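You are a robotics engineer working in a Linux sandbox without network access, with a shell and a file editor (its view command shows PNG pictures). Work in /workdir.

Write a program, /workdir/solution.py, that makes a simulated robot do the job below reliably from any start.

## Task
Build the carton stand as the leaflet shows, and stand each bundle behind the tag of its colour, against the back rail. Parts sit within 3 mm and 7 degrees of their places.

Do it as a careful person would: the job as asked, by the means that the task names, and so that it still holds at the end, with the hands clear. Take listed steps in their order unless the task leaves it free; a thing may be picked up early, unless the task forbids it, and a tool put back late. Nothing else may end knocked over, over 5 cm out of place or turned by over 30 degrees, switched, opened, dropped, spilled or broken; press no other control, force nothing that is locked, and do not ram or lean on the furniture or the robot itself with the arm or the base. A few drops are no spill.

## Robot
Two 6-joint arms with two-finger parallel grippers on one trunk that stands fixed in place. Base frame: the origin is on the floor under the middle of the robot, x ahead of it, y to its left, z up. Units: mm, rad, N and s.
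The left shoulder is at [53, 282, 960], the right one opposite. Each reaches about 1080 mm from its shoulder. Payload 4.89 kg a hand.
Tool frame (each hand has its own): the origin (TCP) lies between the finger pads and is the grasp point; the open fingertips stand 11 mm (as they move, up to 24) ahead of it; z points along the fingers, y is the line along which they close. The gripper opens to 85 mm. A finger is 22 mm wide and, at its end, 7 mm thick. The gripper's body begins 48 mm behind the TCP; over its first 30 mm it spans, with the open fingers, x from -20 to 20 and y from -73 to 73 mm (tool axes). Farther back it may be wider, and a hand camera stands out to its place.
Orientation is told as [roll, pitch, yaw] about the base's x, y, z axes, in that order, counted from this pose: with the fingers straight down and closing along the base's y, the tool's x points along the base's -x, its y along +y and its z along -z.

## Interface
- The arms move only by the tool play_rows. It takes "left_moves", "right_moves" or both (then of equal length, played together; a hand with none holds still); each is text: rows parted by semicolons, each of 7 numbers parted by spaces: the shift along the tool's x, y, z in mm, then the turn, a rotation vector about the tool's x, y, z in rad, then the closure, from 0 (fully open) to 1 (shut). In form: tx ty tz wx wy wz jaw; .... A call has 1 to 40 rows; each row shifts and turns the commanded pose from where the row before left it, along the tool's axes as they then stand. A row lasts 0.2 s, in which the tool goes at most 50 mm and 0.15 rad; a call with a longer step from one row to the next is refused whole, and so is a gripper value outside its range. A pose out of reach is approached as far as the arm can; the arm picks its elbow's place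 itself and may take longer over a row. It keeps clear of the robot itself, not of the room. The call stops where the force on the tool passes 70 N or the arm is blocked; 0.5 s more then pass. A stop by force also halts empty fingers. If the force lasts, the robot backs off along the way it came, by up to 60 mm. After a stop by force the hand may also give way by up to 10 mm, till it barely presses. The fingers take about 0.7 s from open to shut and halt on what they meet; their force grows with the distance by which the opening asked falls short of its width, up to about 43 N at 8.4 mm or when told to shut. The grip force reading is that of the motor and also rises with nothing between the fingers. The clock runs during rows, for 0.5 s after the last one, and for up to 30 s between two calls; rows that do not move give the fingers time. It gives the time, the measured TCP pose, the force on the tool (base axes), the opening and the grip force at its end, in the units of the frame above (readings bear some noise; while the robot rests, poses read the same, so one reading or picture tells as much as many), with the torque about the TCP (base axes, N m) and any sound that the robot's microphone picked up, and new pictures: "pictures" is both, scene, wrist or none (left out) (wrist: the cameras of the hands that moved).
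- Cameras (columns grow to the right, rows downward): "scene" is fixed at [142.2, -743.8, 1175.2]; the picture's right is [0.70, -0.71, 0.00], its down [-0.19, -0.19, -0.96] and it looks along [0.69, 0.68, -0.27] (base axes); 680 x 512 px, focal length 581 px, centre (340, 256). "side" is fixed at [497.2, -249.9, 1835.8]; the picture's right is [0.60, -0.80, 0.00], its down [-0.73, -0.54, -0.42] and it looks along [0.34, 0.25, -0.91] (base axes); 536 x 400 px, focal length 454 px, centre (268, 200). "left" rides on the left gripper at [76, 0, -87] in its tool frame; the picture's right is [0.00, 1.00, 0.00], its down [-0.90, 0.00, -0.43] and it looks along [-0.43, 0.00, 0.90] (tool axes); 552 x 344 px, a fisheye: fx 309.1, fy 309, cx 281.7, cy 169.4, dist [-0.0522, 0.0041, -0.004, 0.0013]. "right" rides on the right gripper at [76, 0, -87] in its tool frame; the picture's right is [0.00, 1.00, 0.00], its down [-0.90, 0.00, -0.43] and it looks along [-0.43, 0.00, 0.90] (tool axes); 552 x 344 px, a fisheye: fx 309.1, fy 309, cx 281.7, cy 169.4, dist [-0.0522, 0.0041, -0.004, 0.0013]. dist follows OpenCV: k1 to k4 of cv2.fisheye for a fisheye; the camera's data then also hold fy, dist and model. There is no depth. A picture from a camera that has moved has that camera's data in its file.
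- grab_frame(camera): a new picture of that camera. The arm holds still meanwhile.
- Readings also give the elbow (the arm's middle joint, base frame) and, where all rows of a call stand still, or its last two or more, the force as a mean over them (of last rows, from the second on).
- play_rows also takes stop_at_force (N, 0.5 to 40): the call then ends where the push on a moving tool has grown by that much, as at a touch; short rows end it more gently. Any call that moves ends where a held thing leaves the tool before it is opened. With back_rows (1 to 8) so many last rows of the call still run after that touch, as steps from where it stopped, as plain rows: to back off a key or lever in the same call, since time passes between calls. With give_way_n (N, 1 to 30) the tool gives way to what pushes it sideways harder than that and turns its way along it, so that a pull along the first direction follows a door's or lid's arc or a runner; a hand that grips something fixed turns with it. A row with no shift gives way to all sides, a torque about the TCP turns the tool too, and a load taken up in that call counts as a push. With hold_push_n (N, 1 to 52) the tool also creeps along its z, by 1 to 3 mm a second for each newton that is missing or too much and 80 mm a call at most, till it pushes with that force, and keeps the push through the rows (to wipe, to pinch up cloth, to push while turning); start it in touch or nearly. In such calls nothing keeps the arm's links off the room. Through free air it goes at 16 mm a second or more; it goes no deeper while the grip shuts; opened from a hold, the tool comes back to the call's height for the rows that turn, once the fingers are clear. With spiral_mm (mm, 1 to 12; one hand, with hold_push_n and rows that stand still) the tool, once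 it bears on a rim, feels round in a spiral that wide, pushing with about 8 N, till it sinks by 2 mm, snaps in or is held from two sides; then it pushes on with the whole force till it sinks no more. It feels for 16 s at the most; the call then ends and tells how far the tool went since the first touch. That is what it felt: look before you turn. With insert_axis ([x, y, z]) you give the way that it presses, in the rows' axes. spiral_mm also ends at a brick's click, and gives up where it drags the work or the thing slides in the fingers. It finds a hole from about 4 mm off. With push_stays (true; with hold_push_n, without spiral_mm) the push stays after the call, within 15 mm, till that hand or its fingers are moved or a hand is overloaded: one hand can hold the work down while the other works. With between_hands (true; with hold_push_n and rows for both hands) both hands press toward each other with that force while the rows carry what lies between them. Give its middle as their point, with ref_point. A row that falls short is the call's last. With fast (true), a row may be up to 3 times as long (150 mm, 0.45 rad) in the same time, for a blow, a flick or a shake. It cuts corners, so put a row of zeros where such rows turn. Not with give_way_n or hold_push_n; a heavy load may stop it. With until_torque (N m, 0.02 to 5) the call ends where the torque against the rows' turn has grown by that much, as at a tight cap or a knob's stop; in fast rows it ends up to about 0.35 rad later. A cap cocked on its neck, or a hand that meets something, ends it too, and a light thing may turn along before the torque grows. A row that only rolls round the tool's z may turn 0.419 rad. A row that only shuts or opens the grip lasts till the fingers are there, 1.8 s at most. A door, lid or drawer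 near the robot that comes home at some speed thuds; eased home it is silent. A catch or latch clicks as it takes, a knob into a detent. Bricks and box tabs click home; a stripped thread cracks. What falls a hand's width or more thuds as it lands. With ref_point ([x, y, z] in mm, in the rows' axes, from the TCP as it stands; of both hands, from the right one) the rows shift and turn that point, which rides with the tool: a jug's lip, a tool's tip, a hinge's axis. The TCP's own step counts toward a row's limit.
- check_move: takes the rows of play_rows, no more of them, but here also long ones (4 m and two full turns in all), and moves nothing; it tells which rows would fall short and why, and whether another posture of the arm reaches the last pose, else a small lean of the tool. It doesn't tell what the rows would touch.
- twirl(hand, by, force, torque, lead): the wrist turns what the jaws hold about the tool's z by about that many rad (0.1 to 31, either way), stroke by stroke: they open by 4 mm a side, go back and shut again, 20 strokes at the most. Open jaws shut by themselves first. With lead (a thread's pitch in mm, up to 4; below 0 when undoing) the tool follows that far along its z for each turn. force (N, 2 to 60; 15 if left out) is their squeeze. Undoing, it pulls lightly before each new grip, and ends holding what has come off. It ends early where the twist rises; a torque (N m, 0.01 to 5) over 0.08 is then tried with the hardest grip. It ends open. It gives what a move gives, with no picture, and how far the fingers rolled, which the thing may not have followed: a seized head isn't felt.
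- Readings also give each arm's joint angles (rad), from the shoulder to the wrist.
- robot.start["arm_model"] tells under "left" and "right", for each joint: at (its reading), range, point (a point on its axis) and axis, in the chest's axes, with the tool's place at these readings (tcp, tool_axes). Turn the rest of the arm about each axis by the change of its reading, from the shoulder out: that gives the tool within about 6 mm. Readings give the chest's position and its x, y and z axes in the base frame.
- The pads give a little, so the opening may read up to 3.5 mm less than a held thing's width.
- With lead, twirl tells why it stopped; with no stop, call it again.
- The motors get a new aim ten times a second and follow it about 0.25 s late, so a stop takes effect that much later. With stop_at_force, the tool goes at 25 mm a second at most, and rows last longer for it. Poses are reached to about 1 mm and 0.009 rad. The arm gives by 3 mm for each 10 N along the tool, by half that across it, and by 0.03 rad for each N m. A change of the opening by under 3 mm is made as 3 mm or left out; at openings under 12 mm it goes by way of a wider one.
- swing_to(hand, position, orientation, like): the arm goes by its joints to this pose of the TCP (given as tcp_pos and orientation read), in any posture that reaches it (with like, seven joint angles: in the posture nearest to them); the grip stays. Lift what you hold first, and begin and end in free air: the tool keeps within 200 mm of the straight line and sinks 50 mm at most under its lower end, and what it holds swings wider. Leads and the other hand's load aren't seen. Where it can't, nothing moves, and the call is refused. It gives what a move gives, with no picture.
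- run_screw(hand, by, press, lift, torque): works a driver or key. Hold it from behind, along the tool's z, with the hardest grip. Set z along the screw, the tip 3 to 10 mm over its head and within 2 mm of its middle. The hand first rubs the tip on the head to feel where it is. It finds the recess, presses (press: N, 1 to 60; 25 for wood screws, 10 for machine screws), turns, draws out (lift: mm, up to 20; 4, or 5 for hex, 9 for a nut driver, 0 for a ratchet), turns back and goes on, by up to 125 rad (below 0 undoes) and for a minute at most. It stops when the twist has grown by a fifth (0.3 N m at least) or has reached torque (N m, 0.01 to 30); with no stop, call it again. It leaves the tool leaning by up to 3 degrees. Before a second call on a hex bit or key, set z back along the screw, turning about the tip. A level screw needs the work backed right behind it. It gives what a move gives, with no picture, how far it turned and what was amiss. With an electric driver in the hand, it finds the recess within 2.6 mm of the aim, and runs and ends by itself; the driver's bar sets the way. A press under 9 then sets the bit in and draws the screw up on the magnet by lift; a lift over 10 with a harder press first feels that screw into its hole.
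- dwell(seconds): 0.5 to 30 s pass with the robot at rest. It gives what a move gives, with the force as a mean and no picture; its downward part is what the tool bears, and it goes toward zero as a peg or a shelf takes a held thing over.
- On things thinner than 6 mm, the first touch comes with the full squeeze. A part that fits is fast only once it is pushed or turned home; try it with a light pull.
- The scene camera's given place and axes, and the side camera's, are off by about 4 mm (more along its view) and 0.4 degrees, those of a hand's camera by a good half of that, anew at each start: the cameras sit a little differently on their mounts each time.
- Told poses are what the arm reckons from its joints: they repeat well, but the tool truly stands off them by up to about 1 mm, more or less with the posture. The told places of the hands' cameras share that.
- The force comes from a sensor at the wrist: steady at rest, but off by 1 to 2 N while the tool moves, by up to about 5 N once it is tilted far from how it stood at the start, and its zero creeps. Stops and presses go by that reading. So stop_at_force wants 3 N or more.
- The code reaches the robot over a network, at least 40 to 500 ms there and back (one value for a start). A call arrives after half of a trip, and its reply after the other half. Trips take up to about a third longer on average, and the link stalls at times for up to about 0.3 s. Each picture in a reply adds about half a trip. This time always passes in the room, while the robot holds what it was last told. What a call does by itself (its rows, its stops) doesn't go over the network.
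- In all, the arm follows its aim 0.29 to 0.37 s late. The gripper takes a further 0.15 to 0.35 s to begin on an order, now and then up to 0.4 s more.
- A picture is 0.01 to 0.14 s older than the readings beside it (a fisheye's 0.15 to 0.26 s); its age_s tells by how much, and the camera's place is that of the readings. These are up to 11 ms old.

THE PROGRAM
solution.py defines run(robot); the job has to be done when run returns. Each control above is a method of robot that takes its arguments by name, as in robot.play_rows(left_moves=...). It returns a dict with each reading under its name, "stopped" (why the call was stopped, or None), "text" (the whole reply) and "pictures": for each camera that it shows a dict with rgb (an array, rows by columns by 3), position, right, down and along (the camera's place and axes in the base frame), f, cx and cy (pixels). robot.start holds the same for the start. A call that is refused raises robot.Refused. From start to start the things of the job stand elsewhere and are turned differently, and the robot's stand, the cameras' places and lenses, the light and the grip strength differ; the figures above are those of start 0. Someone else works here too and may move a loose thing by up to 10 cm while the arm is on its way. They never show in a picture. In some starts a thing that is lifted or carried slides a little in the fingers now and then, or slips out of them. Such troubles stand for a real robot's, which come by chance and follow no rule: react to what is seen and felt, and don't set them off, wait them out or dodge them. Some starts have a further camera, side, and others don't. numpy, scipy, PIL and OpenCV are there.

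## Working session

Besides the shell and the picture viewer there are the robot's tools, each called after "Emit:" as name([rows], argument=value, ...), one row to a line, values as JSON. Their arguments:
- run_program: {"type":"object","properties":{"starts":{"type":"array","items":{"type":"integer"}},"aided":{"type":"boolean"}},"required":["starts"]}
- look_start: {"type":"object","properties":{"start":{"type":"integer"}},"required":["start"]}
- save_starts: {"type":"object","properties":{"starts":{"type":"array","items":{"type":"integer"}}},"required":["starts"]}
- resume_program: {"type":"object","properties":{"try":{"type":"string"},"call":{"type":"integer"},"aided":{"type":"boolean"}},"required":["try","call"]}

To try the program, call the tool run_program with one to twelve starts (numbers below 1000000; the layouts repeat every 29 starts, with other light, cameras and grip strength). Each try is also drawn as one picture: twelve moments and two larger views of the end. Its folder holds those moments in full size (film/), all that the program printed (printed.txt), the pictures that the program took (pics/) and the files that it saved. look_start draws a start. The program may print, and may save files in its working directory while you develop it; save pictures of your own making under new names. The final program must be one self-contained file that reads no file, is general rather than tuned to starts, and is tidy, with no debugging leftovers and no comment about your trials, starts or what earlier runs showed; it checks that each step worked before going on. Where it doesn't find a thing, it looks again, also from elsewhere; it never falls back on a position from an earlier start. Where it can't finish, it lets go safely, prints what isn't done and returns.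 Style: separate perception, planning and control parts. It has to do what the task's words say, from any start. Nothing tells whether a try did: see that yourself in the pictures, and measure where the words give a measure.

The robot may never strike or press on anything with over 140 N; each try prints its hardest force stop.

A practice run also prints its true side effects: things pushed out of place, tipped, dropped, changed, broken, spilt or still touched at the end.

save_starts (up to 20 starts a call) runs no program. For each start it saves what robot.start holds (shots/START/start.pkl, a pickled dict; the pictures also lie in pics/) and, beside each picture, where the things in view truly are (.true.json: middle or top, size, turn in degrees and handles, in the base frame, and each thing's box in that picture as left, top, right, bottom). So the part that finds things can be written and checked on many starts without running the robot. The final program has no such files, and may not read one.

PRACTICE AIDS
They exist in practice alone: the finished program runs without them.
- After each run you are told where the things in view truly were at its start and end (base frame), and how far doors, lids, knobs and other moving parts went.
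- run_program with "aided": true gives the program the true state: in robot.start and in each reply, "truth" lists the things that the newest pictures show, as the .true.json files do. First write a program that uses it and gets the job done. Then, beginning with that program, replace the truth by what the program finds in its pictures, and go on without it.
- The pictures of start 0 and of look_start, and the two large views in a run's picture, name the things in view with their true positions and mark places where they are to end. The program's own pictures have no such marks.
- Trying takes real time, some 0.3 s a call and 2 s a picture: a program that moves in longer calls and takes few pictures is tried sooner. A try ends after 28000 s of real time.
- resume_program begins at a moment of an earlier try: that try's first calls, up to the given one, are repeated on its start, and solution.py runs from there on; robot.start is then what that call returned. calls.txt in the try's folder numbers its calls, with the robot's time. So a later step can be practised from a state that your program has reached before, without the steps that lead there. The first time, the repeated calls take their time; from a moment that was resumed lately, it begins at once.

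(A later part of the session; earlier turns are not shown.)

Emit:
run_program(starts=[26,27,28,29,30,31,32,33,34,35,36,37])

```text
start 26: the program ran to its end; ended at 800 s after 323 calls; force stops 0; side effects: none; picture: runs/019_start26/film.png
truly, at the start (base frame, mm): stand base middle [855.0, -38.0, 778.0], turned -88.0 degrees; wire hoop middle [861.0, 323.0, 805.0], turned -88.0 degrees; wire hoop middle [863.0, 278.0, 805.0], turned -88.0 degrees; wire hoop middle [864.0, 233.0, 805.0], turned -88.0 degrees; wire hoop middle [866.0, 188.0, 805.0], turned -88.0 degrees; wire hoop middle [868.0, 143.0, 805.0], turned -88.0 degrees; back rail middle [690.0, -44.0, 772.0], turned -88.0 degrees; green size tag middle [736.0, 195.0, 787.0], turned -88.0 degrees; green-banded bundle middle [854.0, -279.0, 808.0], turned -88.0 degrees; blue size tag middle [731.0, 323.0, 787.0], turned -88.0 degrees; blue-banded bundle middle [859.0, -411.0, 813.0], turned -88.0 degrees; orange size tag middle [738.0, 131.0, 787.0], turned -88.0 degrees; orange-banded bundle middle [851.0, -213.0, 819.0], turned -88.0 degrees; red size tag middle [733.0, 259.0, 787.0], turned -88.0 degrees; red-banded bundle middle [856.0, -345.0, 826.0], turned -88.0 degrees; tag holder middle [735.0, 227.0, 767.0], turned -88.0 degrees
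truly, at the end (base frame, mm): stand base middle [855.0, -38.0, 778.0], turned -88.0 degrees; wire hoop middle [876.0, 67.0, 803.0], turned -88.0 degrees; wire hoop middle [878.0, 15.0, 803.0], turned -88.0 degrees; wire hoop middle [879.0, -37.0, 803.0], turned -88.0 degrees; wire hoop middle [881.0, -87.0, 803.0], turned -88.0 degrees; wire hoop middle [884.0, -143.0, 803.0], turned -88.0 degrees; back rail middle [967.0, -34.0, 794.0], turned -88.0 degrees; green size tag middle [746.0, 36.0, 785.0], turned -88.0 degrees; green-banded bundle middle [893.0, 42.0, 830.0], turned -88.0 degrees; blue size tag middle [748.0, -16.0, 785.0], turned -88.0 degrees; blue-banded bundle middle [885.0, -10.0, 835.0], turned -88.0 degrees; orange size tag middle [750.0, -68.0, 785.0], turned -88.0 degrees; orange-banded bundle middle [876.0, -63.0, 841.0], turned -88.0 degrees; red size tag middle [752.0, -120.0, 785.0], turned -88.0 degrees; red-banded bundle middle [869.0, -115.0, 848.0], turned -88.0 degrees; tag holder middle [735.0, 227.0, 767.0], turned -88.0 degrees
[166] LOWER FAILED blue tag
The stand is built, and each bundle stands behind its tag against the back rail.
[323] END cpu 46 clock 800

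start 27: the program ran to its end; ended at 699 s after 303 calls; force stops 0; side effects: none; picture: runs/019_start27/film.png
truly, at the start (base frame, mm): stand base middle [885.0, -20.0, 778.0], turned -90.0 degrees; wire hoop middle [905.0, 340.0, 805.0], turned -90.0 degrees; wire hoop middle [905.0, 295.0, 805.0], turned -90.0 degrees; wire hoop middle [905.0, 250.0, 805.0], turned -90.0 degrees; wire hoop middle [905.0, 205.0, 805.0], turned -90.0 degrees; wire hoop middle [905.0, 160.0, 805.0], turned -90.0 degrees; back rail middle [720.0, -20.0, 772.0], turned -90.0 degrees; green size tag middle [775.0, 217.0, 787.0], turned -90.0 degrees; green-banded bundle middle [875.0, -261.0, 808.0], turned -90.0 degrees; blue size tag middle [775.0, 345.0, 787.0], turned -90.0 degrees; blue-banded bundle middle [875.0, -393.0, 813.0], turned -90.0 degrees; orange size tag middle [775.0, 153.0, 787.0], turned -90.0 degrees; orange-banded bundle middle [875.0, -195.0, 819.0], turned -90.0 degrees; red size tag middle [775.0, 281.0, 787.0], turned -90.0 degrees; red-banded bundle middle [875.0, -327.0, 826.0], turned -90.0 degrees; tag holder middle [775.0, 249.0, 767.0], turned -90.0 degrees
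truly, at the end (base frame, mm): stand base middle [885.0, -20.0, 778.0], turned -90.0 degrees; wire hoop middle [910.0, 84.0, 803.0], turned -90.0 degrees; wire hoop middle [910.0, 32.0, 803.0], turned -90.0 degrees; wire hoop middle [911.0, -20.0, 803.0], turned -90.0 degrees; wire hoop middle [910.0, -72.0, 803.0], turned -90.0 degrees; wire hoop middle [910.0, -124.0, 803.0], turned -90.0 degrees; back rail middle [998.0, -20.0, 794.0], turned -90.0 degrees; green size tag middle [780.0, 57.0, 785.0], turned -90.0 degrees; green-banded bundle middle [926.0, 57.0, 830.0], turned -90.0 degrees; blue size tag middle [779.0, 6.0, 785.0], turned -90.0 degrees; blue-banded bundle middle [916.0, 5.0, 835.0], turned -90.0 degrees; orange size tag middle [780.0, -46.0, 785.0], turned -90.0 degrees; orange-banded bundle middle [905.0, -46.0, 841.0], turned -90.0 degrees; red size tag middle [779.0, -99.0, 785.0], turned -90.0 degrees; red-banded bundle middle [896.0, -98.0, 848.0], turned -90.0 degrees
[120] SEAT hoop 1 [ 0.04 -0.14  5.11  3.05  0.32  0.23] base [884.82 -20.68 780.02   0.    -0.    -0.2 ] OFF
The stand is built, and each bundle stands behind its tag against the back rail.
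[303] END cpu 46 clock 699

start 28: the program ran to its end; ended at 826 s after 353 calls; force stops 0; side effects: none; picture: runs/019_start28/film.png
truly, at the start (base frame, mm): stand base middle [889.0, -69.0, 778.0], turned -90.0 degrees; wire hoop middle [906.0, 291.0, 805.0], turned -90.0 degrees; wire hoop middle [907.0, 246.0, 805.0], turned -90.0 degrees; wire hoop middle [907.0, 201.0, 805.0], turned -90.0 degrees; wire hoop middle [907.0, 156.0, 805.0], turned -90.0 degrees; wire hoop middle [908.0, 111.0, 805.0], turned -90.0 degrees; back rail middle [724.0, -71.0, 772.0], turned -90.0 degrees; green size tag middle [777.0, 167.0, 787.0], turned -90.0 degrees; green-banded bundle middle [881.0, -310.0, 808.0], turned -90.0 degrees; blue size tag middle [776.0, 295.0, 787.0], turned -90.0 degrees; blue-banded bundle middle [882.0, -442.0, 813.0], turned -90.0 degrees; orange size tag middle [778.0, 103.0, 787.0], turned -90.0 degrees; orange-banded bundle middle [880.0, -244.0, 819.0], turned -90.0 degrees; red size tag middle [777.0, 231.0, 787.0], turned -90.0 degrees; red-banded bundle middle [881.0, -376.0, 826.0], turned -90.0 degrees; tag holder middle [777.0, 199.0, 767.0], turned -90.0 degrees
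truly, at the end (base frame, mm): stand base middle [889.0, -69.0, 778.0], turned -90.0 degrees; wire hoop middle [913.0, 35.0, 803.0], turned -90.0 degrees; wire hoop middle [913.0, -17.0, 803.0], turned -89.0 degrees; wire hoop middle [915.0, -123.0, 803.0], turned -90.0 degrees; wire hoop middle [914.0, -68.0, 803.0], turned -90.0 degrees; wire hoop middle [914.0, -174.0, 803.0], turned -89.0 degrees; back rail middle [1002.0, -69.0, 794.0], turned -90.0 degrees; green size tag middle [783.0, 7.0, 785.0], turned -90.0 degrees; green-banded bundle middle [929.0, 8.0, 830.0], turned -90.0 degrees; blue size tag middle [783.0, -45.0, 785.0], turned -90.0 degrees; blue-banded bundle middle [919.0, -44.0, 835.0], turned -90.0 degrees; orange size tag middle [784.0, -96.0, 785.0], turned -90.0 degrees; orange-banded bundle middle [910.0, -96.0, 841.0], turned -90.0 degrees; red size tag middle [783.0, -149.0, 785.0], turned -90.0 degrees; red-banded bundle middle [900.0, -147.0, 848.0], turned -90.0 degrees
[ 58]    LOST in play left 10 from [901.2 155.9 856.2] at [901.  155.8 892. ] gap 0.0 stopped in row 9 (left hand): the held thing left the tool; the comman
Looking again: the hoop 4 slipped out of the left hand.
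[ 80] FOUND hoop 4 [907. 155. 805.] up [-0.  0.  1.]
[ 91] REPLAN hoop 4
[180] LOWER FAILED green tag
[265]    LOST in play right 21 from [ 879.  -377.7  913.2] at [ 879.8 -372.8 1022.8] gap 27.6 stopped in row 7 (right hand): the held thing left the tool; the comma
Looking again: the red bundle slipped out of the right hand.
[285] FOUND red bundle [ 881. -379.  826.] up [-0.  0.  1.]
The stand is built, and each bundle stands behind its tag against the back rail.
[353] END cpu 56 clock 826

start 29: the program ran to its end; ended at 983 s after 404 calls; force stops 0; side effects: none; picture: runs/019_start29/film.png
truly, at the start (base frame, mm): stand base middle [898.0, -81.0, 778.0], turned -88.0 degrees; wire hoop middle [905.0, 279.0, 805.0], turned -88.0 degrees; wire hoop middle [907.0, 234.0, 805.0], turned -88.0 degrees; wire hoop middle [909.0, 189.0, 805.0], turned -88.0 degrees; wire hoop middle [910.0, 144.0, 805.0], turned -88.0 degrees; wire hoop middle [912.0, 99.0, 805.0], turned -88.0 degrees; back rail middle [733.0, -87.0, 772.0], turned -88.0 degrees; green size tag middle [780.0, 152.0, 787.0], turned -88.0 degrees; green-banded bundle middle [897.0, -323.0, 808.0], turned -88.0 degrees; blue size tag middle [775.0, 280.0, 787.0], turned -88.0 degrees; blue-banded bundle middle [901.0, -455.0, 813.0], turned -88.0 degrees; orange size tag middle [782.0, 88.0, 787.0], turned -88.0 degrees; orange-banded bundle middle [894.0, -257.0, 819.0], turned -88.0 degrees; red size tag middle [778.0, 216.0, 787.0], turned -88.0 degrees; red-banded bundle middle [899.0, -389.0, 826.0], turned -88.0 degrees; tag holder middle [779.0, 184.0, 767.0], turned -88.0 degrees
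truly, at the end (base frame, mm): stand base middle [898.0, -81.0, 778.0], turned -88.0 degrees; wire hoop middle [920.0, 21.0, 803.0], turned -88.0 degrees; wire hoop middle [922.0, -28.0, 803.0], turned -88.0 degrees; wire hoop middle [924.0, -82.0, 803.0], turned -88.0 degrees; wire hoop middle [926.0, -132.0, 803.0], turned -88.0 degrees; wire hoop middle [927.0, -185.0, 803.0], turned -88.0 degrees; back rail middle [1011.0, -78.0, 794.0], turned -88.0 degrees; green size tag middle [789.0, -7.0, 785.0], turned -88.0 degrees; green-banded bundle middle [936.0, -2.0, 830.0], turned -88.0 degrees; blue size tag middle [792.0, -59.0, 785.0], turned -88.0 degrees; blue-banded bundle middle [928.0, -54.0, 835.0], turned -88.0 degrees; orange size tag middle [794.0, -111.0, 785.0], turned -88.0 degrees; orange-banded bundle middle [920.0, -108.0, 841.0], turned -88.0 degrees; red size tag middle [795.0, -164.0, 785.0], turned -88.0 degrees; red-banded bundle middle [912.0, -159.0, 848.0], turned -88.0 degrees
truly, parts that move: flat sock carton first long base flap turns from 90 (shut) to 0 (open) degrees: 0 at the start, 0 to 0 on the way, 0 at the end; flat cup carton second long base flap turns from 90 (shut) to 0 (open) degrees: 0 at the start, 0 to 0 on the way, 0 at the end
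[125] SEAT hoop 2 [-0.35 -0.07  4.24  2.03  0.05  0.29] base [898.7  -80.91 780.19   0.    -0.     2.06] OFF
[149]    LOST in play right 23 from [ 735.7 -156.2  811.6] at [ 735.9 -155.7  920.1] gap 0.0 stopped in row 6 (right hand): the held thing left the tool; the comma
Looking again: the back rail slipped out of the right hand.
[171] FOUND back rail [735. -99. 772.] up [-0.  0.  1.]
[210]    LOST in play left 31 from [776.5 280.1 846.8] at [ 776.5  279.8 1043.1] gap 0.0 stopped in row 9 (left hand): the held thing left the tool; the comman
Looking again: the blue tag slipped out of the left hand.
[231] FOUND blue tag [777. 284. 790.] up [-0.02 -0.22  0.97]
[307]    LOST in play right 21 from [ 896.2 -388.3  912. ] at [ 896.3 -388.4 1009.2] gap 28.3 stopped in row 5 (right hand): the held thing left the tool; the comma
Looking again: the red bundle slipped out of the right hand.
[328] FOUND red bundle [ 899. -388.  826.] up [-0. -0.  1.]
[358] LOWER FAILED green bundle
[361] REPLAN green bundle
The stand is built, and each bundle stands behind its tag against the back rail.
[404] END cpu 63 clock 983

start 30: the program ran to its end; ended at 749 s after 291 calls; force stops 0; side effects: none; picture: runs/019_start30/film.png
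truly, at the start (base frame, mm): stand base middle [835.0, -120.0, 778.0], turned -90.0 degrees; wire hoop middle [855.0, 240.0, 805.0], turned -90.0 degrees; wire hoop middle [855.0, 195.0, 805.0], turned -90.0 degrees; wire hoop middle [855.0, 150.0, 805.0], turned -90.0 degrees; wire hoop middle [855.0, 105.0, 805.0], turned -90.0 degrees; wire hoop middle [855.0, 60.0, 805.0], turned -90.0 degrees; back rail middle [670.0, -56.0, 772.0], turned -91.0 degrees; green size tag middle [725.0, 117.0, 787.0], turned -90.0 degrees; green-banded bundle middle [825.0, -361.0, 808.0], turned -90.0 degrees; blue size tag middle [725.0, 245.0, 787.0], turned -90.0 degrees; blue-banded bundle middle [825.0, -493.0, 813.0], turned -90.0 degrees; orange size tag middle [725.0, 53.0, 787.0], turned -90.0 degrees; orange-banded bundle middle [825.0, -295.0, 819.0], turned -90.0 degrees; red size tag middle [725.0, 181.0, 787.0], turned -90.0 degrees; red-banded bundle middle [825.0, -427.0, 826.0], turned -90.0 degrees; tag holder middle [725.0, 149.0, 767.0], turned -90.0 degrees
truly, at the end (base frame, mm): stand base middle [835.0, -120.0, 778.0], turned -90.0 degrees; wire hoop middle [861.0, -16.0, 803.0], turned -90.0 degrees; wire hoop middle [859.0, -67.0, 803.0], turned -90.0 degrees; wire hoop middle [859.0, -119.0, 803.0], turned -90.0 degrees; wire hoop middle [861.0, -174.0, 803.0], turned -90.0 degrees; wire hoop middle [861.0, -224.0, 803.0], turned -90.0 degrees; back rail middle [948.0, -120.0, 794.0], turned -90.0 degrees; green size tag middle [729.0, -42.0, 785.0], turned -90.0 degrees; green-banded bundle middle [876.0, -41.0, 830.0], turned -90.0 degrees; blue size tag middle [729.0, -95.0, 785.0], turned -90.0 degrees; blue-banded bundle middle [866.0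, -93.0, 835.0], turned -90.0 degrees; orange size tag middle [729.0, -147.0, 785.0], turned -90.0 degrees; orange-banded bundle middle [855.0, -146.0, 841.0], turned -90.0 degrees; red size tag middle [729.0, -199.0, 785.0], turned -90.0 degrees; red-banded bundle middle [846.0, -198.0, 848.0], turned -90.0 degrees
The stand is built, and each bundle stands behind its tag against the back rail.
[291] END cpu 45 clock 749

start 31: the program ran to its end; ended at 666 s after 291 calls; force stops 0; side effects: none; picture: runs/019_start31/film.png
truly, at the start (base frame, mm): stand base middle [849.0, -88.0, 778.0], turned -90.0 degrees; wire hoop middle [869.0, 272.0, 805.0], turned -90.0 degrees; wire hoop middle [869.0, 227.0, 805.0], turned -90.0 degrees; wire hoop middle [869.0, 182.0, 805.0], turned -90.0 degrees; wire hoop middle [869.0, 137.0, 805.0], turned -90.0 degrees; wire hoop middle [869.0, 92.0, 805.0], turned -90.0 degrees; back rail middle [684.0, -88.0, 772.0], turned -90.0 degrees; green size tag middle [739.0, 149.0, 787.0], turned -90.0 degrees; green-banded bundle middle [824.0, -343.0, 808.0], turned 93.0 degrees; blue size tag middle [739.0, 277.0, 787.0], turned -90.0 degrees; blue-banded bundle middle [838.0, -461.0, 813.0], turned -90.0 degrees; orange size tag middle [739.0, 85.0, 787.0], turned -90.0 degrees; orange-banded bundle middle [838.0, -263.0, 819.0], turned -90.0 degrees; red size tag middle [739.0, 213.0, 787.0], turned -90.0 degrees; red-banded bundle middle [838.0, -395.0, 826.0], turned -90.0 degrees; tag holder middle [739.0, 181.0, 767.0], turned -90.0 degrees
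truly, at the end (base frame, mm): stand base middle [849.0, -88.0, 778.0], turned -90.0 degrees; wire hoop middle [874.0, 15.0, 803.0], turned -90.0 degrees; wire hoop middle [873.0, -36.0, 803.0], turned -90.0 degrees; wire hoop middle [873.0, -87.0, 803.0], turned -90.0 degrees; wire hoop middle [874.0, -140.0, 803.0], turned -90.0 degrees; wire hoop middle [873.0, -190.0, 803.0], turned -90.0 degrees; back rail middle [961.0, -89.0, 794.0], turned -90.0 degrees; green size tag middle [742.0, -9.0, 785.0], turned -90.0 degrees; green-banded bundle middle [889.0, -10.0, 830.0], turned 90.0 degrees; blue size tag middle [742.0, -62.0, 785.0], turned -90.0 degrees; blue-banded bundle middle [879.0, -62.0, 835.0], turned -90.0 degrees; orange size tag middle [743.0, -114.0, 785.0], turned -90.0 degrees; orange-banded bundle middle [869.0, -115.0, 841.0], turned -90.0 degrees; red size tag middle [742.0, -166.0, 785.0], turned -90.0 degrees; red-banded bundle middle [860.0, -165.0, 848.0], turned -90.0 degrees
The stand is built, and each bundle stands behind its tag against the back rail.
[291] END cpu 43 clock 666

start 32: the program ran to its end; ended at 739 s after 319 calls; force stops 0; side effects: none; picture: runs/019_start32/film.png
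truly, at the start (base frame, mm): stand base middle [801.0, -32.0, 778.0], turned -89.0 degrees; wire hoop middle [817.0, 328.0, 805.0], turned -89.0 degrees; wire hoop middle [818.0, 283.0, 805.0], turned -89.0 degrees; wire hoop middle [818.0, 238.0, 805.0], turned -89.0 degrees; wire hoop middle [818.0, 193.0, 805.0], turned -89.0 degrees; wire hoop middle [819.0, 148.0, 805.0], turned -89.0 degrees; back rail middle [636.0, -33.0, 772.0], turned -89.0 degrees; green size tag middle [688.0, 204.0, 787.0], turned -89.0 degrees; green-banded bundle middle [793.0, -273.0, 808.0], turned -89.0 degrees; blue size tag middle [687.0, 332.0, 787.0], turned -89.0 degrees; blue-banded bundle middle [794.0, -405.0, 813.0], turned -89.0 degrees; orange size tag middle [689.0, 140.0, 787.0], turned -89.0 degrees; orange-banded bundle middle [792.0, -207.0, 819.0], turned -89.0 degrees; red size tag middle [688.0, 268.0, 787.0], turned -89.0 degrees; red-banded bundle middle [793.0, -339.0, 826.0], turned -89.0 degrees; tag holder middle [688.0, 236.0, 767.0], turned -89.0 degrees
truly, at the end (base frame, mm): stand base middle [801.0, -32.0, 778.0], turned -89.0 degrees; wire hoop middle [825.0, 73.0, 803.0], turned -89.0 degrees; wire hoop middle [826.0, 21.0, 803.0], turned -89.0 degrees; wire hoop middle [826.0, -31.0, 803.0], turned -89.0 degrees; wire hoop middle [827.0, -83.0, 803.0], turned -89.0 degrees; wire hoop middle [827.0, -135.0, 803.0], turned -89.0 degrees; back rail middle [913.0, -30.0, 794.0], turned -89.0 degrees; green size tag middle [695.0, 45.0, 785.0], turned -89.0 degrees; green-banded bundle middle [841.0, 47.0, 830.0], turned -90.0 degrees; blue size tag middle [695.0, -7.0, 785.0], turned -89.0 degrees; blue-banded bundle middle [832.0, -6.0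, 835.0], turned -89.0 degrees; orange size tag middle [695.0, -59.0, 785.0], turned -89.0 degrees; orange-banded bundle middle [822.0, -58.0, 841.0], turned -89.0 degrees; red size tag middle [695.0, -111.0, 785.0], turned -90.0 degrees; red-banded bundle middle [812.0, -109.0, 848.0], turned -89.0 degrees; tag holder middle [688.0, 236.0, 767.0], turned -89.0 degrees
[ 93]    LOST in play left 10 from [817.9 283.  859.5] at [817.7 283.2 899. ] gap 0.0 stopped in row 10 (left hand): the held thing left the tool; the comma
Looking again: the hoop 3 slipped out of the left hand.
[115] FOUND hoop 3 [818. 284. 806.] up [0. 0. 1.]
The stand is built, and each bundle stands behind its tag against the back rail.
[319] END cpu 48 clock 739

start 33: the program ran to its end; ended at 690 s after 294 calls; force stops 0; side effects: none; picture: runs/019_start33/film.png
truly, at the start (base frame, mm): stand base middle [893.0, -82.0, 778.0], turned -89.0 degrees; wire hoop middle [906.0, 279.0, 805.0], turned -89.0 degrees; wire hoop middle [906.0, 234.0, 805.0], turned -89.0 degrees; wire hoop middle [907.0, 189.0, 805.0], turned -89.0 degrees; wire hoop middle [908.0, 144.0, 805.0], turned -89.0 degrees; wire hoop middle [909.0, 99.0, 805.0], turned -89.0 degrees; back rail middle [728.0, -85.0, 772.0], turned -89.0 degrees; green size tag middle [778.0, 153.0, 787.0], turned -89.0 degrees; green-banded bundle middle [888.0, -323.0, 808.0], turned -89.0 degrees; blue size tag middle [775.0, 281.0, 787.0], turned -89.0 degrees; blue-banded bundle middle [891.0, -455.0, 813.0], turned -89.0 degrees; orange size tag middle [780.0, 89.0, 787.0], turned -89.0 degrees; orange-banded bundle middle [887.0, -257.0, 819.0], turned -89.0 degrees; red size tag middle [777.0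, 217.0, 787.0], turned -89.0 degrees; red-banded bundle middle [890.0, -389.0, 826.0], turned -89.0 degrees; tag holder middle [778.0, 185.0, 767.0], turned -89.0 degrees
truly, at the end (base frame, mm): stand base middle [893.0, -82.0, 778.0], turned -89.0 degrees; wire hoop middle [915.0, 23.0, 803.0], turned -89.0 degrees; wire hoop middle [918.0, -32.0, 803.0], turned -89.0 degrees; wire hoop middle [918.0, -81.0, 803.0], turned -89.0 degrees; wire hoop middle [920.0, -135.0, 803.0], turned -89.0 degrees; wire hoop middle [921.0, -185.0, 803.0], turned -89.0 degrees; back rail middle [1006.0, -79.0, 794.0], turned -89.0 degrees; green size tag middle [786.0, -6.0, 785.0], turned -89.0 degrees; green-banded bundle middle [932.0, -5.0, 830.0], turned -89.0 degrees; blue size tag middle [787.0, -58.0, 785.0], turned -89.0 degrees; blue-banded bundle middle [922.0, -55.0, 835.0], turned -89.0 degrees; orange size tag middle [788.0, -110.0, 785.0], turned -89.0 degrees; orange-banded bundle middle [914.0, -108.0, 841.0], turned -89.0 degrees; red size tag middle [788.0, -162.0, 785.0], turned -89.0 degrees; red-banded bundle middle [905.0, -160.0, 848.0], turned -89.0 degrees
The stand is built, and each bundle stands behind its tag against the back rail.
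[294] END cpu 39 clock 690

start 34: the program ran to its end; ended at 1106 s after 435 calls; force stops 0; side effects: none; picture: runs/019_start34/film.png
truly, at the start (base frame, mm): stand base middle [835.0, -70.0, 778.0], turned -90.0 degrees; wire hoop middle [855.0, 290.0, 805.0], turned -90.0 degrees; wire hoop middle [855.0, 245.0, 805.0], turned -90.0 degrees; wire hoop middle [855.0, 200.0, 805.0], turned -90.0 degrees; wire hoop middle [855.0, 155.0, 805.0], turned -90.0 degrees; wire hoop middle [855.0, 110.0, 805.0], turned -90.0 degrees; back rail middle [670.0, -70.0, 772.0], turned -90.0 degrees; green size tag middle [725.0, 167.0, 787.0], turned -90.0 degrees; green-banded bundle middle [825.0, -311.0, 808.0], turned -90.0 degrees; blue size tag middle [725.0, 295.0, 787.0], turned -90.0 degrees; blue-banded bundle middle [825.0, -443.0, 813.0], turned -90.0 degrees; orange size tag middle [725.0, 103.0, 787.0], turned -90.0 degrees; orange-banded bundle middle [825.0, -245.0, 819.0], turned -90.0 degrees; red size tag middle [725.0, 231.0, 787.0], turned -90.0 degrees; red-banded bundle middle [825.0, -377.0, 826.0], turned -90.0 degrees; tag holder middle [725.0, 199.0, 767.0], turned -90.0 degrees
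truly, at the end (base frame, mm): stand base middle [835.0, -70.0, 778.0], turned -90.0 degrees; wire hoop middle [861.0, 33.0, 803.0], turned -90.0 degrees; wire hoop middle [861.0, -20.0, 803.0], turned -90.0 degrees; wire hoop middle [860.0, -71.0, 803.0], turned -90.0 degrees; wire hoop middle [860.0, -122.0, 803.0], turned -90.0 degrees; wire hoop middle [860.0, -174.0, 803.0], turned -90.0 degrees; back rail middle [948.0, -71.0, 794.0], turned -90.0 degrees; green size tag middle [730.0, 8.0, 785.0], turned -90.0 degrees; green-banded bundle middle [876.0, 8.0, 830.0], turned -90.0 degrees; blue size tag middle [730.0, -45.0, 785.0], turned -90.0 degrees; blue-banded bundle middle [865.0, -45.0, 835.0], turned -90.0 degrees; orange size tag middle [730.0, -96.0, 785.0], turned -91.0 degrees; orange-banded bundle middle [856.0, -98.0, 841.0], turned -90.0 degrees; red size tag middle [729.0, -148.0, 785.0], turned -90.0 degrees; red-banded bundle middle [829.0, -151.0, 848.0], turned -88.0 degrees
Looking again: not found: green tag, blue tag, orange tag, red tag, green bundle.
[131]    LOST in play left 10 from [852.2 244.2 857.9] at [852.4 244.3 893.7] gap 0.0 stopped in row 9 (left hand): the held thing left the tool; the comman
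Looking again: the hoop 2 slipped out of the left hand.
[153] FOUND hoop 2 [855. 244. 805.] up [-0.  0.  1.]
[246]    LOST in play right 18 from [724.6 103.1 846.2] at [724.8 100.6 896. ] gap 0.0 stopped in row 5 (right hand): the held thing left the tool; the comma
Looking again: the orange tag slipped out of the right hand.
[267] FOUND orange tag [725.  98. 788.] up [0.02 0.85 0.53]
Looking again: the orange tag was not seen in the hand, over the stand.
[279]    play left 5  at [594.3 -96.8 957.4] err [  0.6   -0.1  -10.87  -0.     0.    -0.  ] F [0.5 0.8 4. ] gap 24.1 0.1  ['left hand out of reach, approached as far as the arm can: row 4 (row 4: the arm would meet the other arm; short by 9.0 mm and 0.0 rad)']
[288]    play left 12  at [539.7 -38.6 943.8] err [12.22 58.31 12.85 -0.29  5.8  -0.15] F [0.6 1.2 4.5] gap 24.1 0.0  ['left hand out of reach, approached as far as the arm can: row 9 (row 9: the arm would meet the other arm; short by 25.0 mm and 0.035 rad)']
Looking again: the left arm did not get there: it fell short.
[289]    play left 5  at [539.7 -38.5 944.7] err [  0.     0.1  -23.57  -0.     0.    -0.11] F [0.5 1.4 4.2] gap 24.1 0.0  ['left hand out of reach, approached as far as the arm can: row 2 (row 2: the arm would meet the other arm; short by 9.0 mm and 0.0 rad)']
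[298]    play left 40  at [ 544.3  -67.7 1082.2] err [-0.71 -0.51 87.37  0.02 -0.23 -0.1 ] F [0.5 1.7 3.3] gap 24.1 0.0  ['left hand out of reach, approached as far as the arm can: row 38 (row 38: the arm would meet the other arm; short by 8.0 mm and 0.0 rad)']
[299]    play left 3  at [ 544.2  -67.6 1082.2] err [ -0.81  -0.41 127.37   0.12  -0.17   0.02] F [0.5 1.5 3.9] gap 24.1 0.0  ['left hand out of reach, approached as far as the arm can: row 1 (row 1: the arm would meet the other arm; short by 28.0 mm and 0.0 rad)']
Looking again: the left arm did not get there: it fell short.
Looking again: the orange tag was not seen in the hand, over the stand.
[323] REPLAN orange tag
The stand is built, and each bundle stands behind its tag against the back rail.
[435] END cpu 80 clock 1106

start 35: the program ran to its end; ended at 689 s after 290 calls; force stops 0; side effects: none; picture: runs/019_start35/film.png
truly, at the start (base frame, mm): stand base middle [785.0, -70.0, 778.0], turned -90.0 degrees; wire hoop middle [805.0, 290.0, 805.0], turned -90.0 degrees; wire hoop middle [805.0, 245.0, 805.0], turned -90.0 degrees; wire hoop middle [805.0, 200.0, 805.0], turned -90.0 degrees; wire hoop middle [805.0, 155.0, 805.0], turned -90.0 degrees; wire hoop middle [805.0, 110.0, 805.0], turned -90.0 degrees; back rail middle [620.0, -70.0, 772.0], turned -90.0 degrees; green size tag middle [675.0, 167.0, 787.0], turned -90.0 degrees; green-banded bundle middle [775.0, -311.0, 808.0], turned -90.0 degrees; blue size tag middle [675.0, 295.0, 787.0], turned -90.0 degrees; blue-banded bundle middle [775.0, -443.0, 813.0], turned -90.0 degrees; orange size tag middle [675.0, 103.0, 787.0], turned -90.0 degrees; orange-banded bundle middle [775.0, -245.0, 819.0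], turned -90.0 degrees; red size tag middle [675.0, 231.0, 787.0], turned -90.0 degrees; red-banded bundle middle [775.0, -377.0, 826.0], turned -90.0 degrees; tag holder middle [675.0, 199.0, 767.0], turned -90.0 degrees
truly, at the end (base frame, mm): stand base middle [785.0, -70.0, 778.0], turned -90.0 degrees; wire hoop middle [810.0, 36.0, 803.0], turned -90.0 degrees; wire hoop middle [811.0, -18.0, 803.0], turned -90.0 degrees; wire hoop middle [811.0, -71.0, 803.0], turned -90.0 degrees; wire hoop middle [811.0, -122.0, 803.0], turned -90.0 degrees; wire hoop middle [811.0, -173.0, 803.0], turned -90.0 degrees; back rail middle [898.0, -71.0, 794.0], turned -90.0 degrees; green size tag middle [679.0, 8.0, 785.0], turned -90.0 degrees; green-banded bundle middle [826.0, 7.0, 830.0], turned -90.0 degrees; blue size tag middle [679.0, -45.0, 785.0], turned -90.0 degrees; blue-banded bundle middle [816.0, -46.0, 835.0], turned -90.0 degrees; orange size tag middle [680.0, -96.0, 785.0], turned -90.0 degrees; orange-banded bundle middle [806.0, -97.0, 841.0], turned -90.0 degrees; red size tag middle [679.0, -148.0, 785.0], turned -90.0 degrees; red-banded bundle middle [796.0, -149.0, 848.0], turned -90.0 degrees; tag holder middle [675.0, 199.0, 767.0], turned -90.0 degrees
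The stand is built, and each bundle stands behind its tag against the back rail.
[290] END cpu 42 clock 689

start 36: the program ran to its end; ended at 653 s after 332 calls; force stops 0; side effects: none; picture: runs/019_start36/film.png
truly, at the start (base frame, mm): stand base middle [804.0, 26.0, 778.0], turned -88.0 degrees; wire hoop middle [812.0, 386.0, 805.0], turned -88.0 degrees; wire hoop middle [814.0, 341.0, 805.0], turned -88.0 degrees; wire hoop middle [815.0, 296.0, 805.0], turned -88.0 degrees; wire hoop middle [816.0, 251.0, 805.0], turned -88.0 degrees; wire hoop middle [818.0, 206.0, 805.0], turned -88.0 degrees; back rail middle [639.0, 20.0, 772.0], turned -88.0 degrees; green size tag middle [686.0, 259.0, 787.0], turned -88.0 degrees; green-banded bundle middle [802.0, -216.0, 808.0], turned -88.0 degrees; blue size tag middle [682.0, 387.0, 787.0], turned -88.0 degrees; blue-banded bundle middle [806.0, -347.0, 813.0], turned -88.0 degrees; orange size tag middle [688.0, 195.0, 787.0], turned -88.0 degrees; orange-banded bundle middle [800.0, -150.0, 819.0], turned -88.0 degrees; red size tag middle [684.0, 323.0, 787.0], turned -88.0 degrees; red-banded bundle middle [804.0, -281.0, 826.0], turned -88.0 degrees; tag holder middle [685.0, 291.0, 767.0], turned -88.0 degrees
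truly, at the end (base frame, mm): stand base middle [804.0, 26.0, 778.0], turned -88.0 degrees; wire hoop middle [826.0, 130.0, 803.0], turned -88.0 degrees; wire hoop middle [827.0, 77.0, 803.0], turned -88.0 degrees; wire hoop middle [829.0, 26.0, 803.0], turned -88.0 degrees; wire hoop middle [831.0, -24.0, 803.0], turned -88.0 degrees; wire hoop middle [833.0, -77.0, 803.0], turned -88.0 degrees; back rail middle [917.0, 29.0, 794.0], turned -88.0 degrees; green size tag middle [696.0, 100.0, 785.0], turned -88.0 degrees; green-banded bundle middle [802.0, -216.0, 808.0], turned -88.0 degrees; blue size tag middle [701.0, 542.0, 767.0], turned 177.0 degrees; blue-banded bundle middle [806.0, -347.0, 813.0], turned -88.0 degrees; orange size tag middle [699.0, -4.0, 785.0], turned -88.0 degrees; orange-banded bundle middle [800.0, -150.0, 819.0], turned -88.0 degrees; red size tag middle [701.0, -56.0, 785.0], turned -88.0 degrees; red-banded bundle middle [804.0, -281.0, 826.0], turned -88.0 degrees; tag holder middle [685.0, 291.0, 767.0], turned -88.0 degrees
[ 79] REPLAN hoop 3
[165]    LOST in play left 23 from [681.5 387.4 845.5] at [682.1 361.3 895.3] gap 0.0 stopped in row 6 (left hand): the held thing left the tool; the comman
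Looking again: the blue tag slipped out of the left hand.
[186] FOUND blue tag [684. 521. 786.] up [-0.  0.  1.]
Looking again: the blue tag is no longer where it was.
[211] FOUND blue tag [701. 541. 767.] up [ 0.02 -1.    0.01]
[244] NONE cpu 1.9
Looking again: no hand gets the blue tag to its place.
[258] FOUND blue tag [701. 541. 767.] up [ 0.02 -1.    0.01]
[258] NONE cpu 2.0
Looking again: no hand gets the blue tag to its place.
[270] FOUND blue tag [701. 541. 767.] up [ 0.02 -1.    0.01]
[270] NONE cpu 2.1
Looking again: no hand gets the blue tag to its place.
[282] FOUND blue tag [701. 541. 767.] up [ 0.02 -1.    0.01]
[282] NONE cpu 2.1
Looking again: no hand gets the blue tag to its place.
[294] FOUND blue tag [701. 541. 767.] up [ 0.02 -1.    0.01]
[294] NONE cpu 2.0
Looking again: no hand gets the blue tag to its place.
[306] FOUND blue tag [701. 541. 767.] up [ 0.02 -1.    0.01]
[306] NONE cpu 2.1
Looking again: no hand gets the blue tag to its place.
[318] FOUND blue tag [700. 541. 767.] up [ 0.02 -1.    0.01]
[318] NONE cpu 2.1
Looking again: no hand gets the blue tag to its place.
[330] FOUND blue tag [701. 541. 767.] up [ 0.02 -1.    0.01]
[330] NONE cpu 2.1
Looking again: no hand gets the blue tag to its place.
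Not done: blue tag, green bundle, blue bundle, orange bundle, red bundle.
[332] END cpu 62 clock 653

start 37: the program ran to its end; ended at 689 s after 312 calls; force stops 0; side effects: none; picture: runs/019_start37/film.png
truly, at the start (base frame, mm): stand base middle [894.0, -127.0, 778.0], turned -90.0 degrees; wire hoop middle [913.0, 233.0, 805.0], turned -90.0 degrees; wire hoop middle [913.0, 188.0, 805.0], turned -90.0 degrees; wire hoop middle [913.0, 143.0, 805.0], turned -90.0 degrees; wire hoop middle [913.0, 98.0, 805.0], turned -90.0 degrees; wire hoop middle [914.0, 53.0, 805.0], turned -90.0 degrees; back rail middle [729.0, -127.0, 772.0], turned -90.0 degrees; green size tag middle [783.0, 110.0, 787.0], turned -90.0 degrees; green-banded bundle middle [885.0, -368.0, 808.0], turned -90.0 degrees; blue size tag middle [783.0, 238.0, 787.0], turned -90.0 degrees; blue-banded bundle middle [886.0, -500.0, 813.0], turned -90.0 degrees; orange size tag middle [784.0, 46.0, 787.0], turned -90.0 degrees; orange-banded bundle middle [885.0, -302.0, 819.0], turned -90.0 degrees; red size tag middle [783.0, 174.0, 787.0], turned -90.0 degrees; red-banded bundle middle [885.0, -434.0, 826.0], turned -90.0 degrees; tag holder middle [783.0, 142.0, 767.0], turned -90.0 degrees
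truly, at the end (base frame, mm): stand base middle [894.0, -127.0, 778.0], turned -90.0 degrees; wire hoop middle [919.0, -23.0, 803.0], turned -90.0 degrees; wire hoop middle [919.0, -75.0, 803.0], turned -90.0 degrees; wire hoop middle [920.0, -127.0, 803.0], turned -90.0 degrees; wire hoop middle [920.0, -178.0, 803.0], turned -90.0 degrees; wire hoop middle [919.0, -230.0, 803.0], turned -90.0 degrees; back rail middle [1007.0, -127.0, 794.0], turned -90.0 degrees; green size tag middle [788.0, -49.0, 785.0], turned -90.0 degrees; green-banded bundle middle [935.0, -49.0, 830.0], turned -90.0 degrees; blue size tag middle [789.0, -102.0, 785.0], turned -90.0 degrees; blue-banded bundle middle [925.0, -100.0, 835.0], turned -90.0 degrees; orange size tag middle [789.0, -153.0, 785.0], turned -90.0 degrees; orange-banded bundle middle [916.0, -152.0, 841.0], turned -90.0 degrees; red size tag middle [789.0, -205.0, 785.0], turned -90.0 degrees; red-banded bundle middle [906.0, -204.0, 848.0], turned -90.0 degrees
[249] LOWER FAILED red bundle
[287] REPLAN blue bundle
The stand is built, and each bundle stands behind its tag against the back rail.
[312] END cpu 43 clock 689
```

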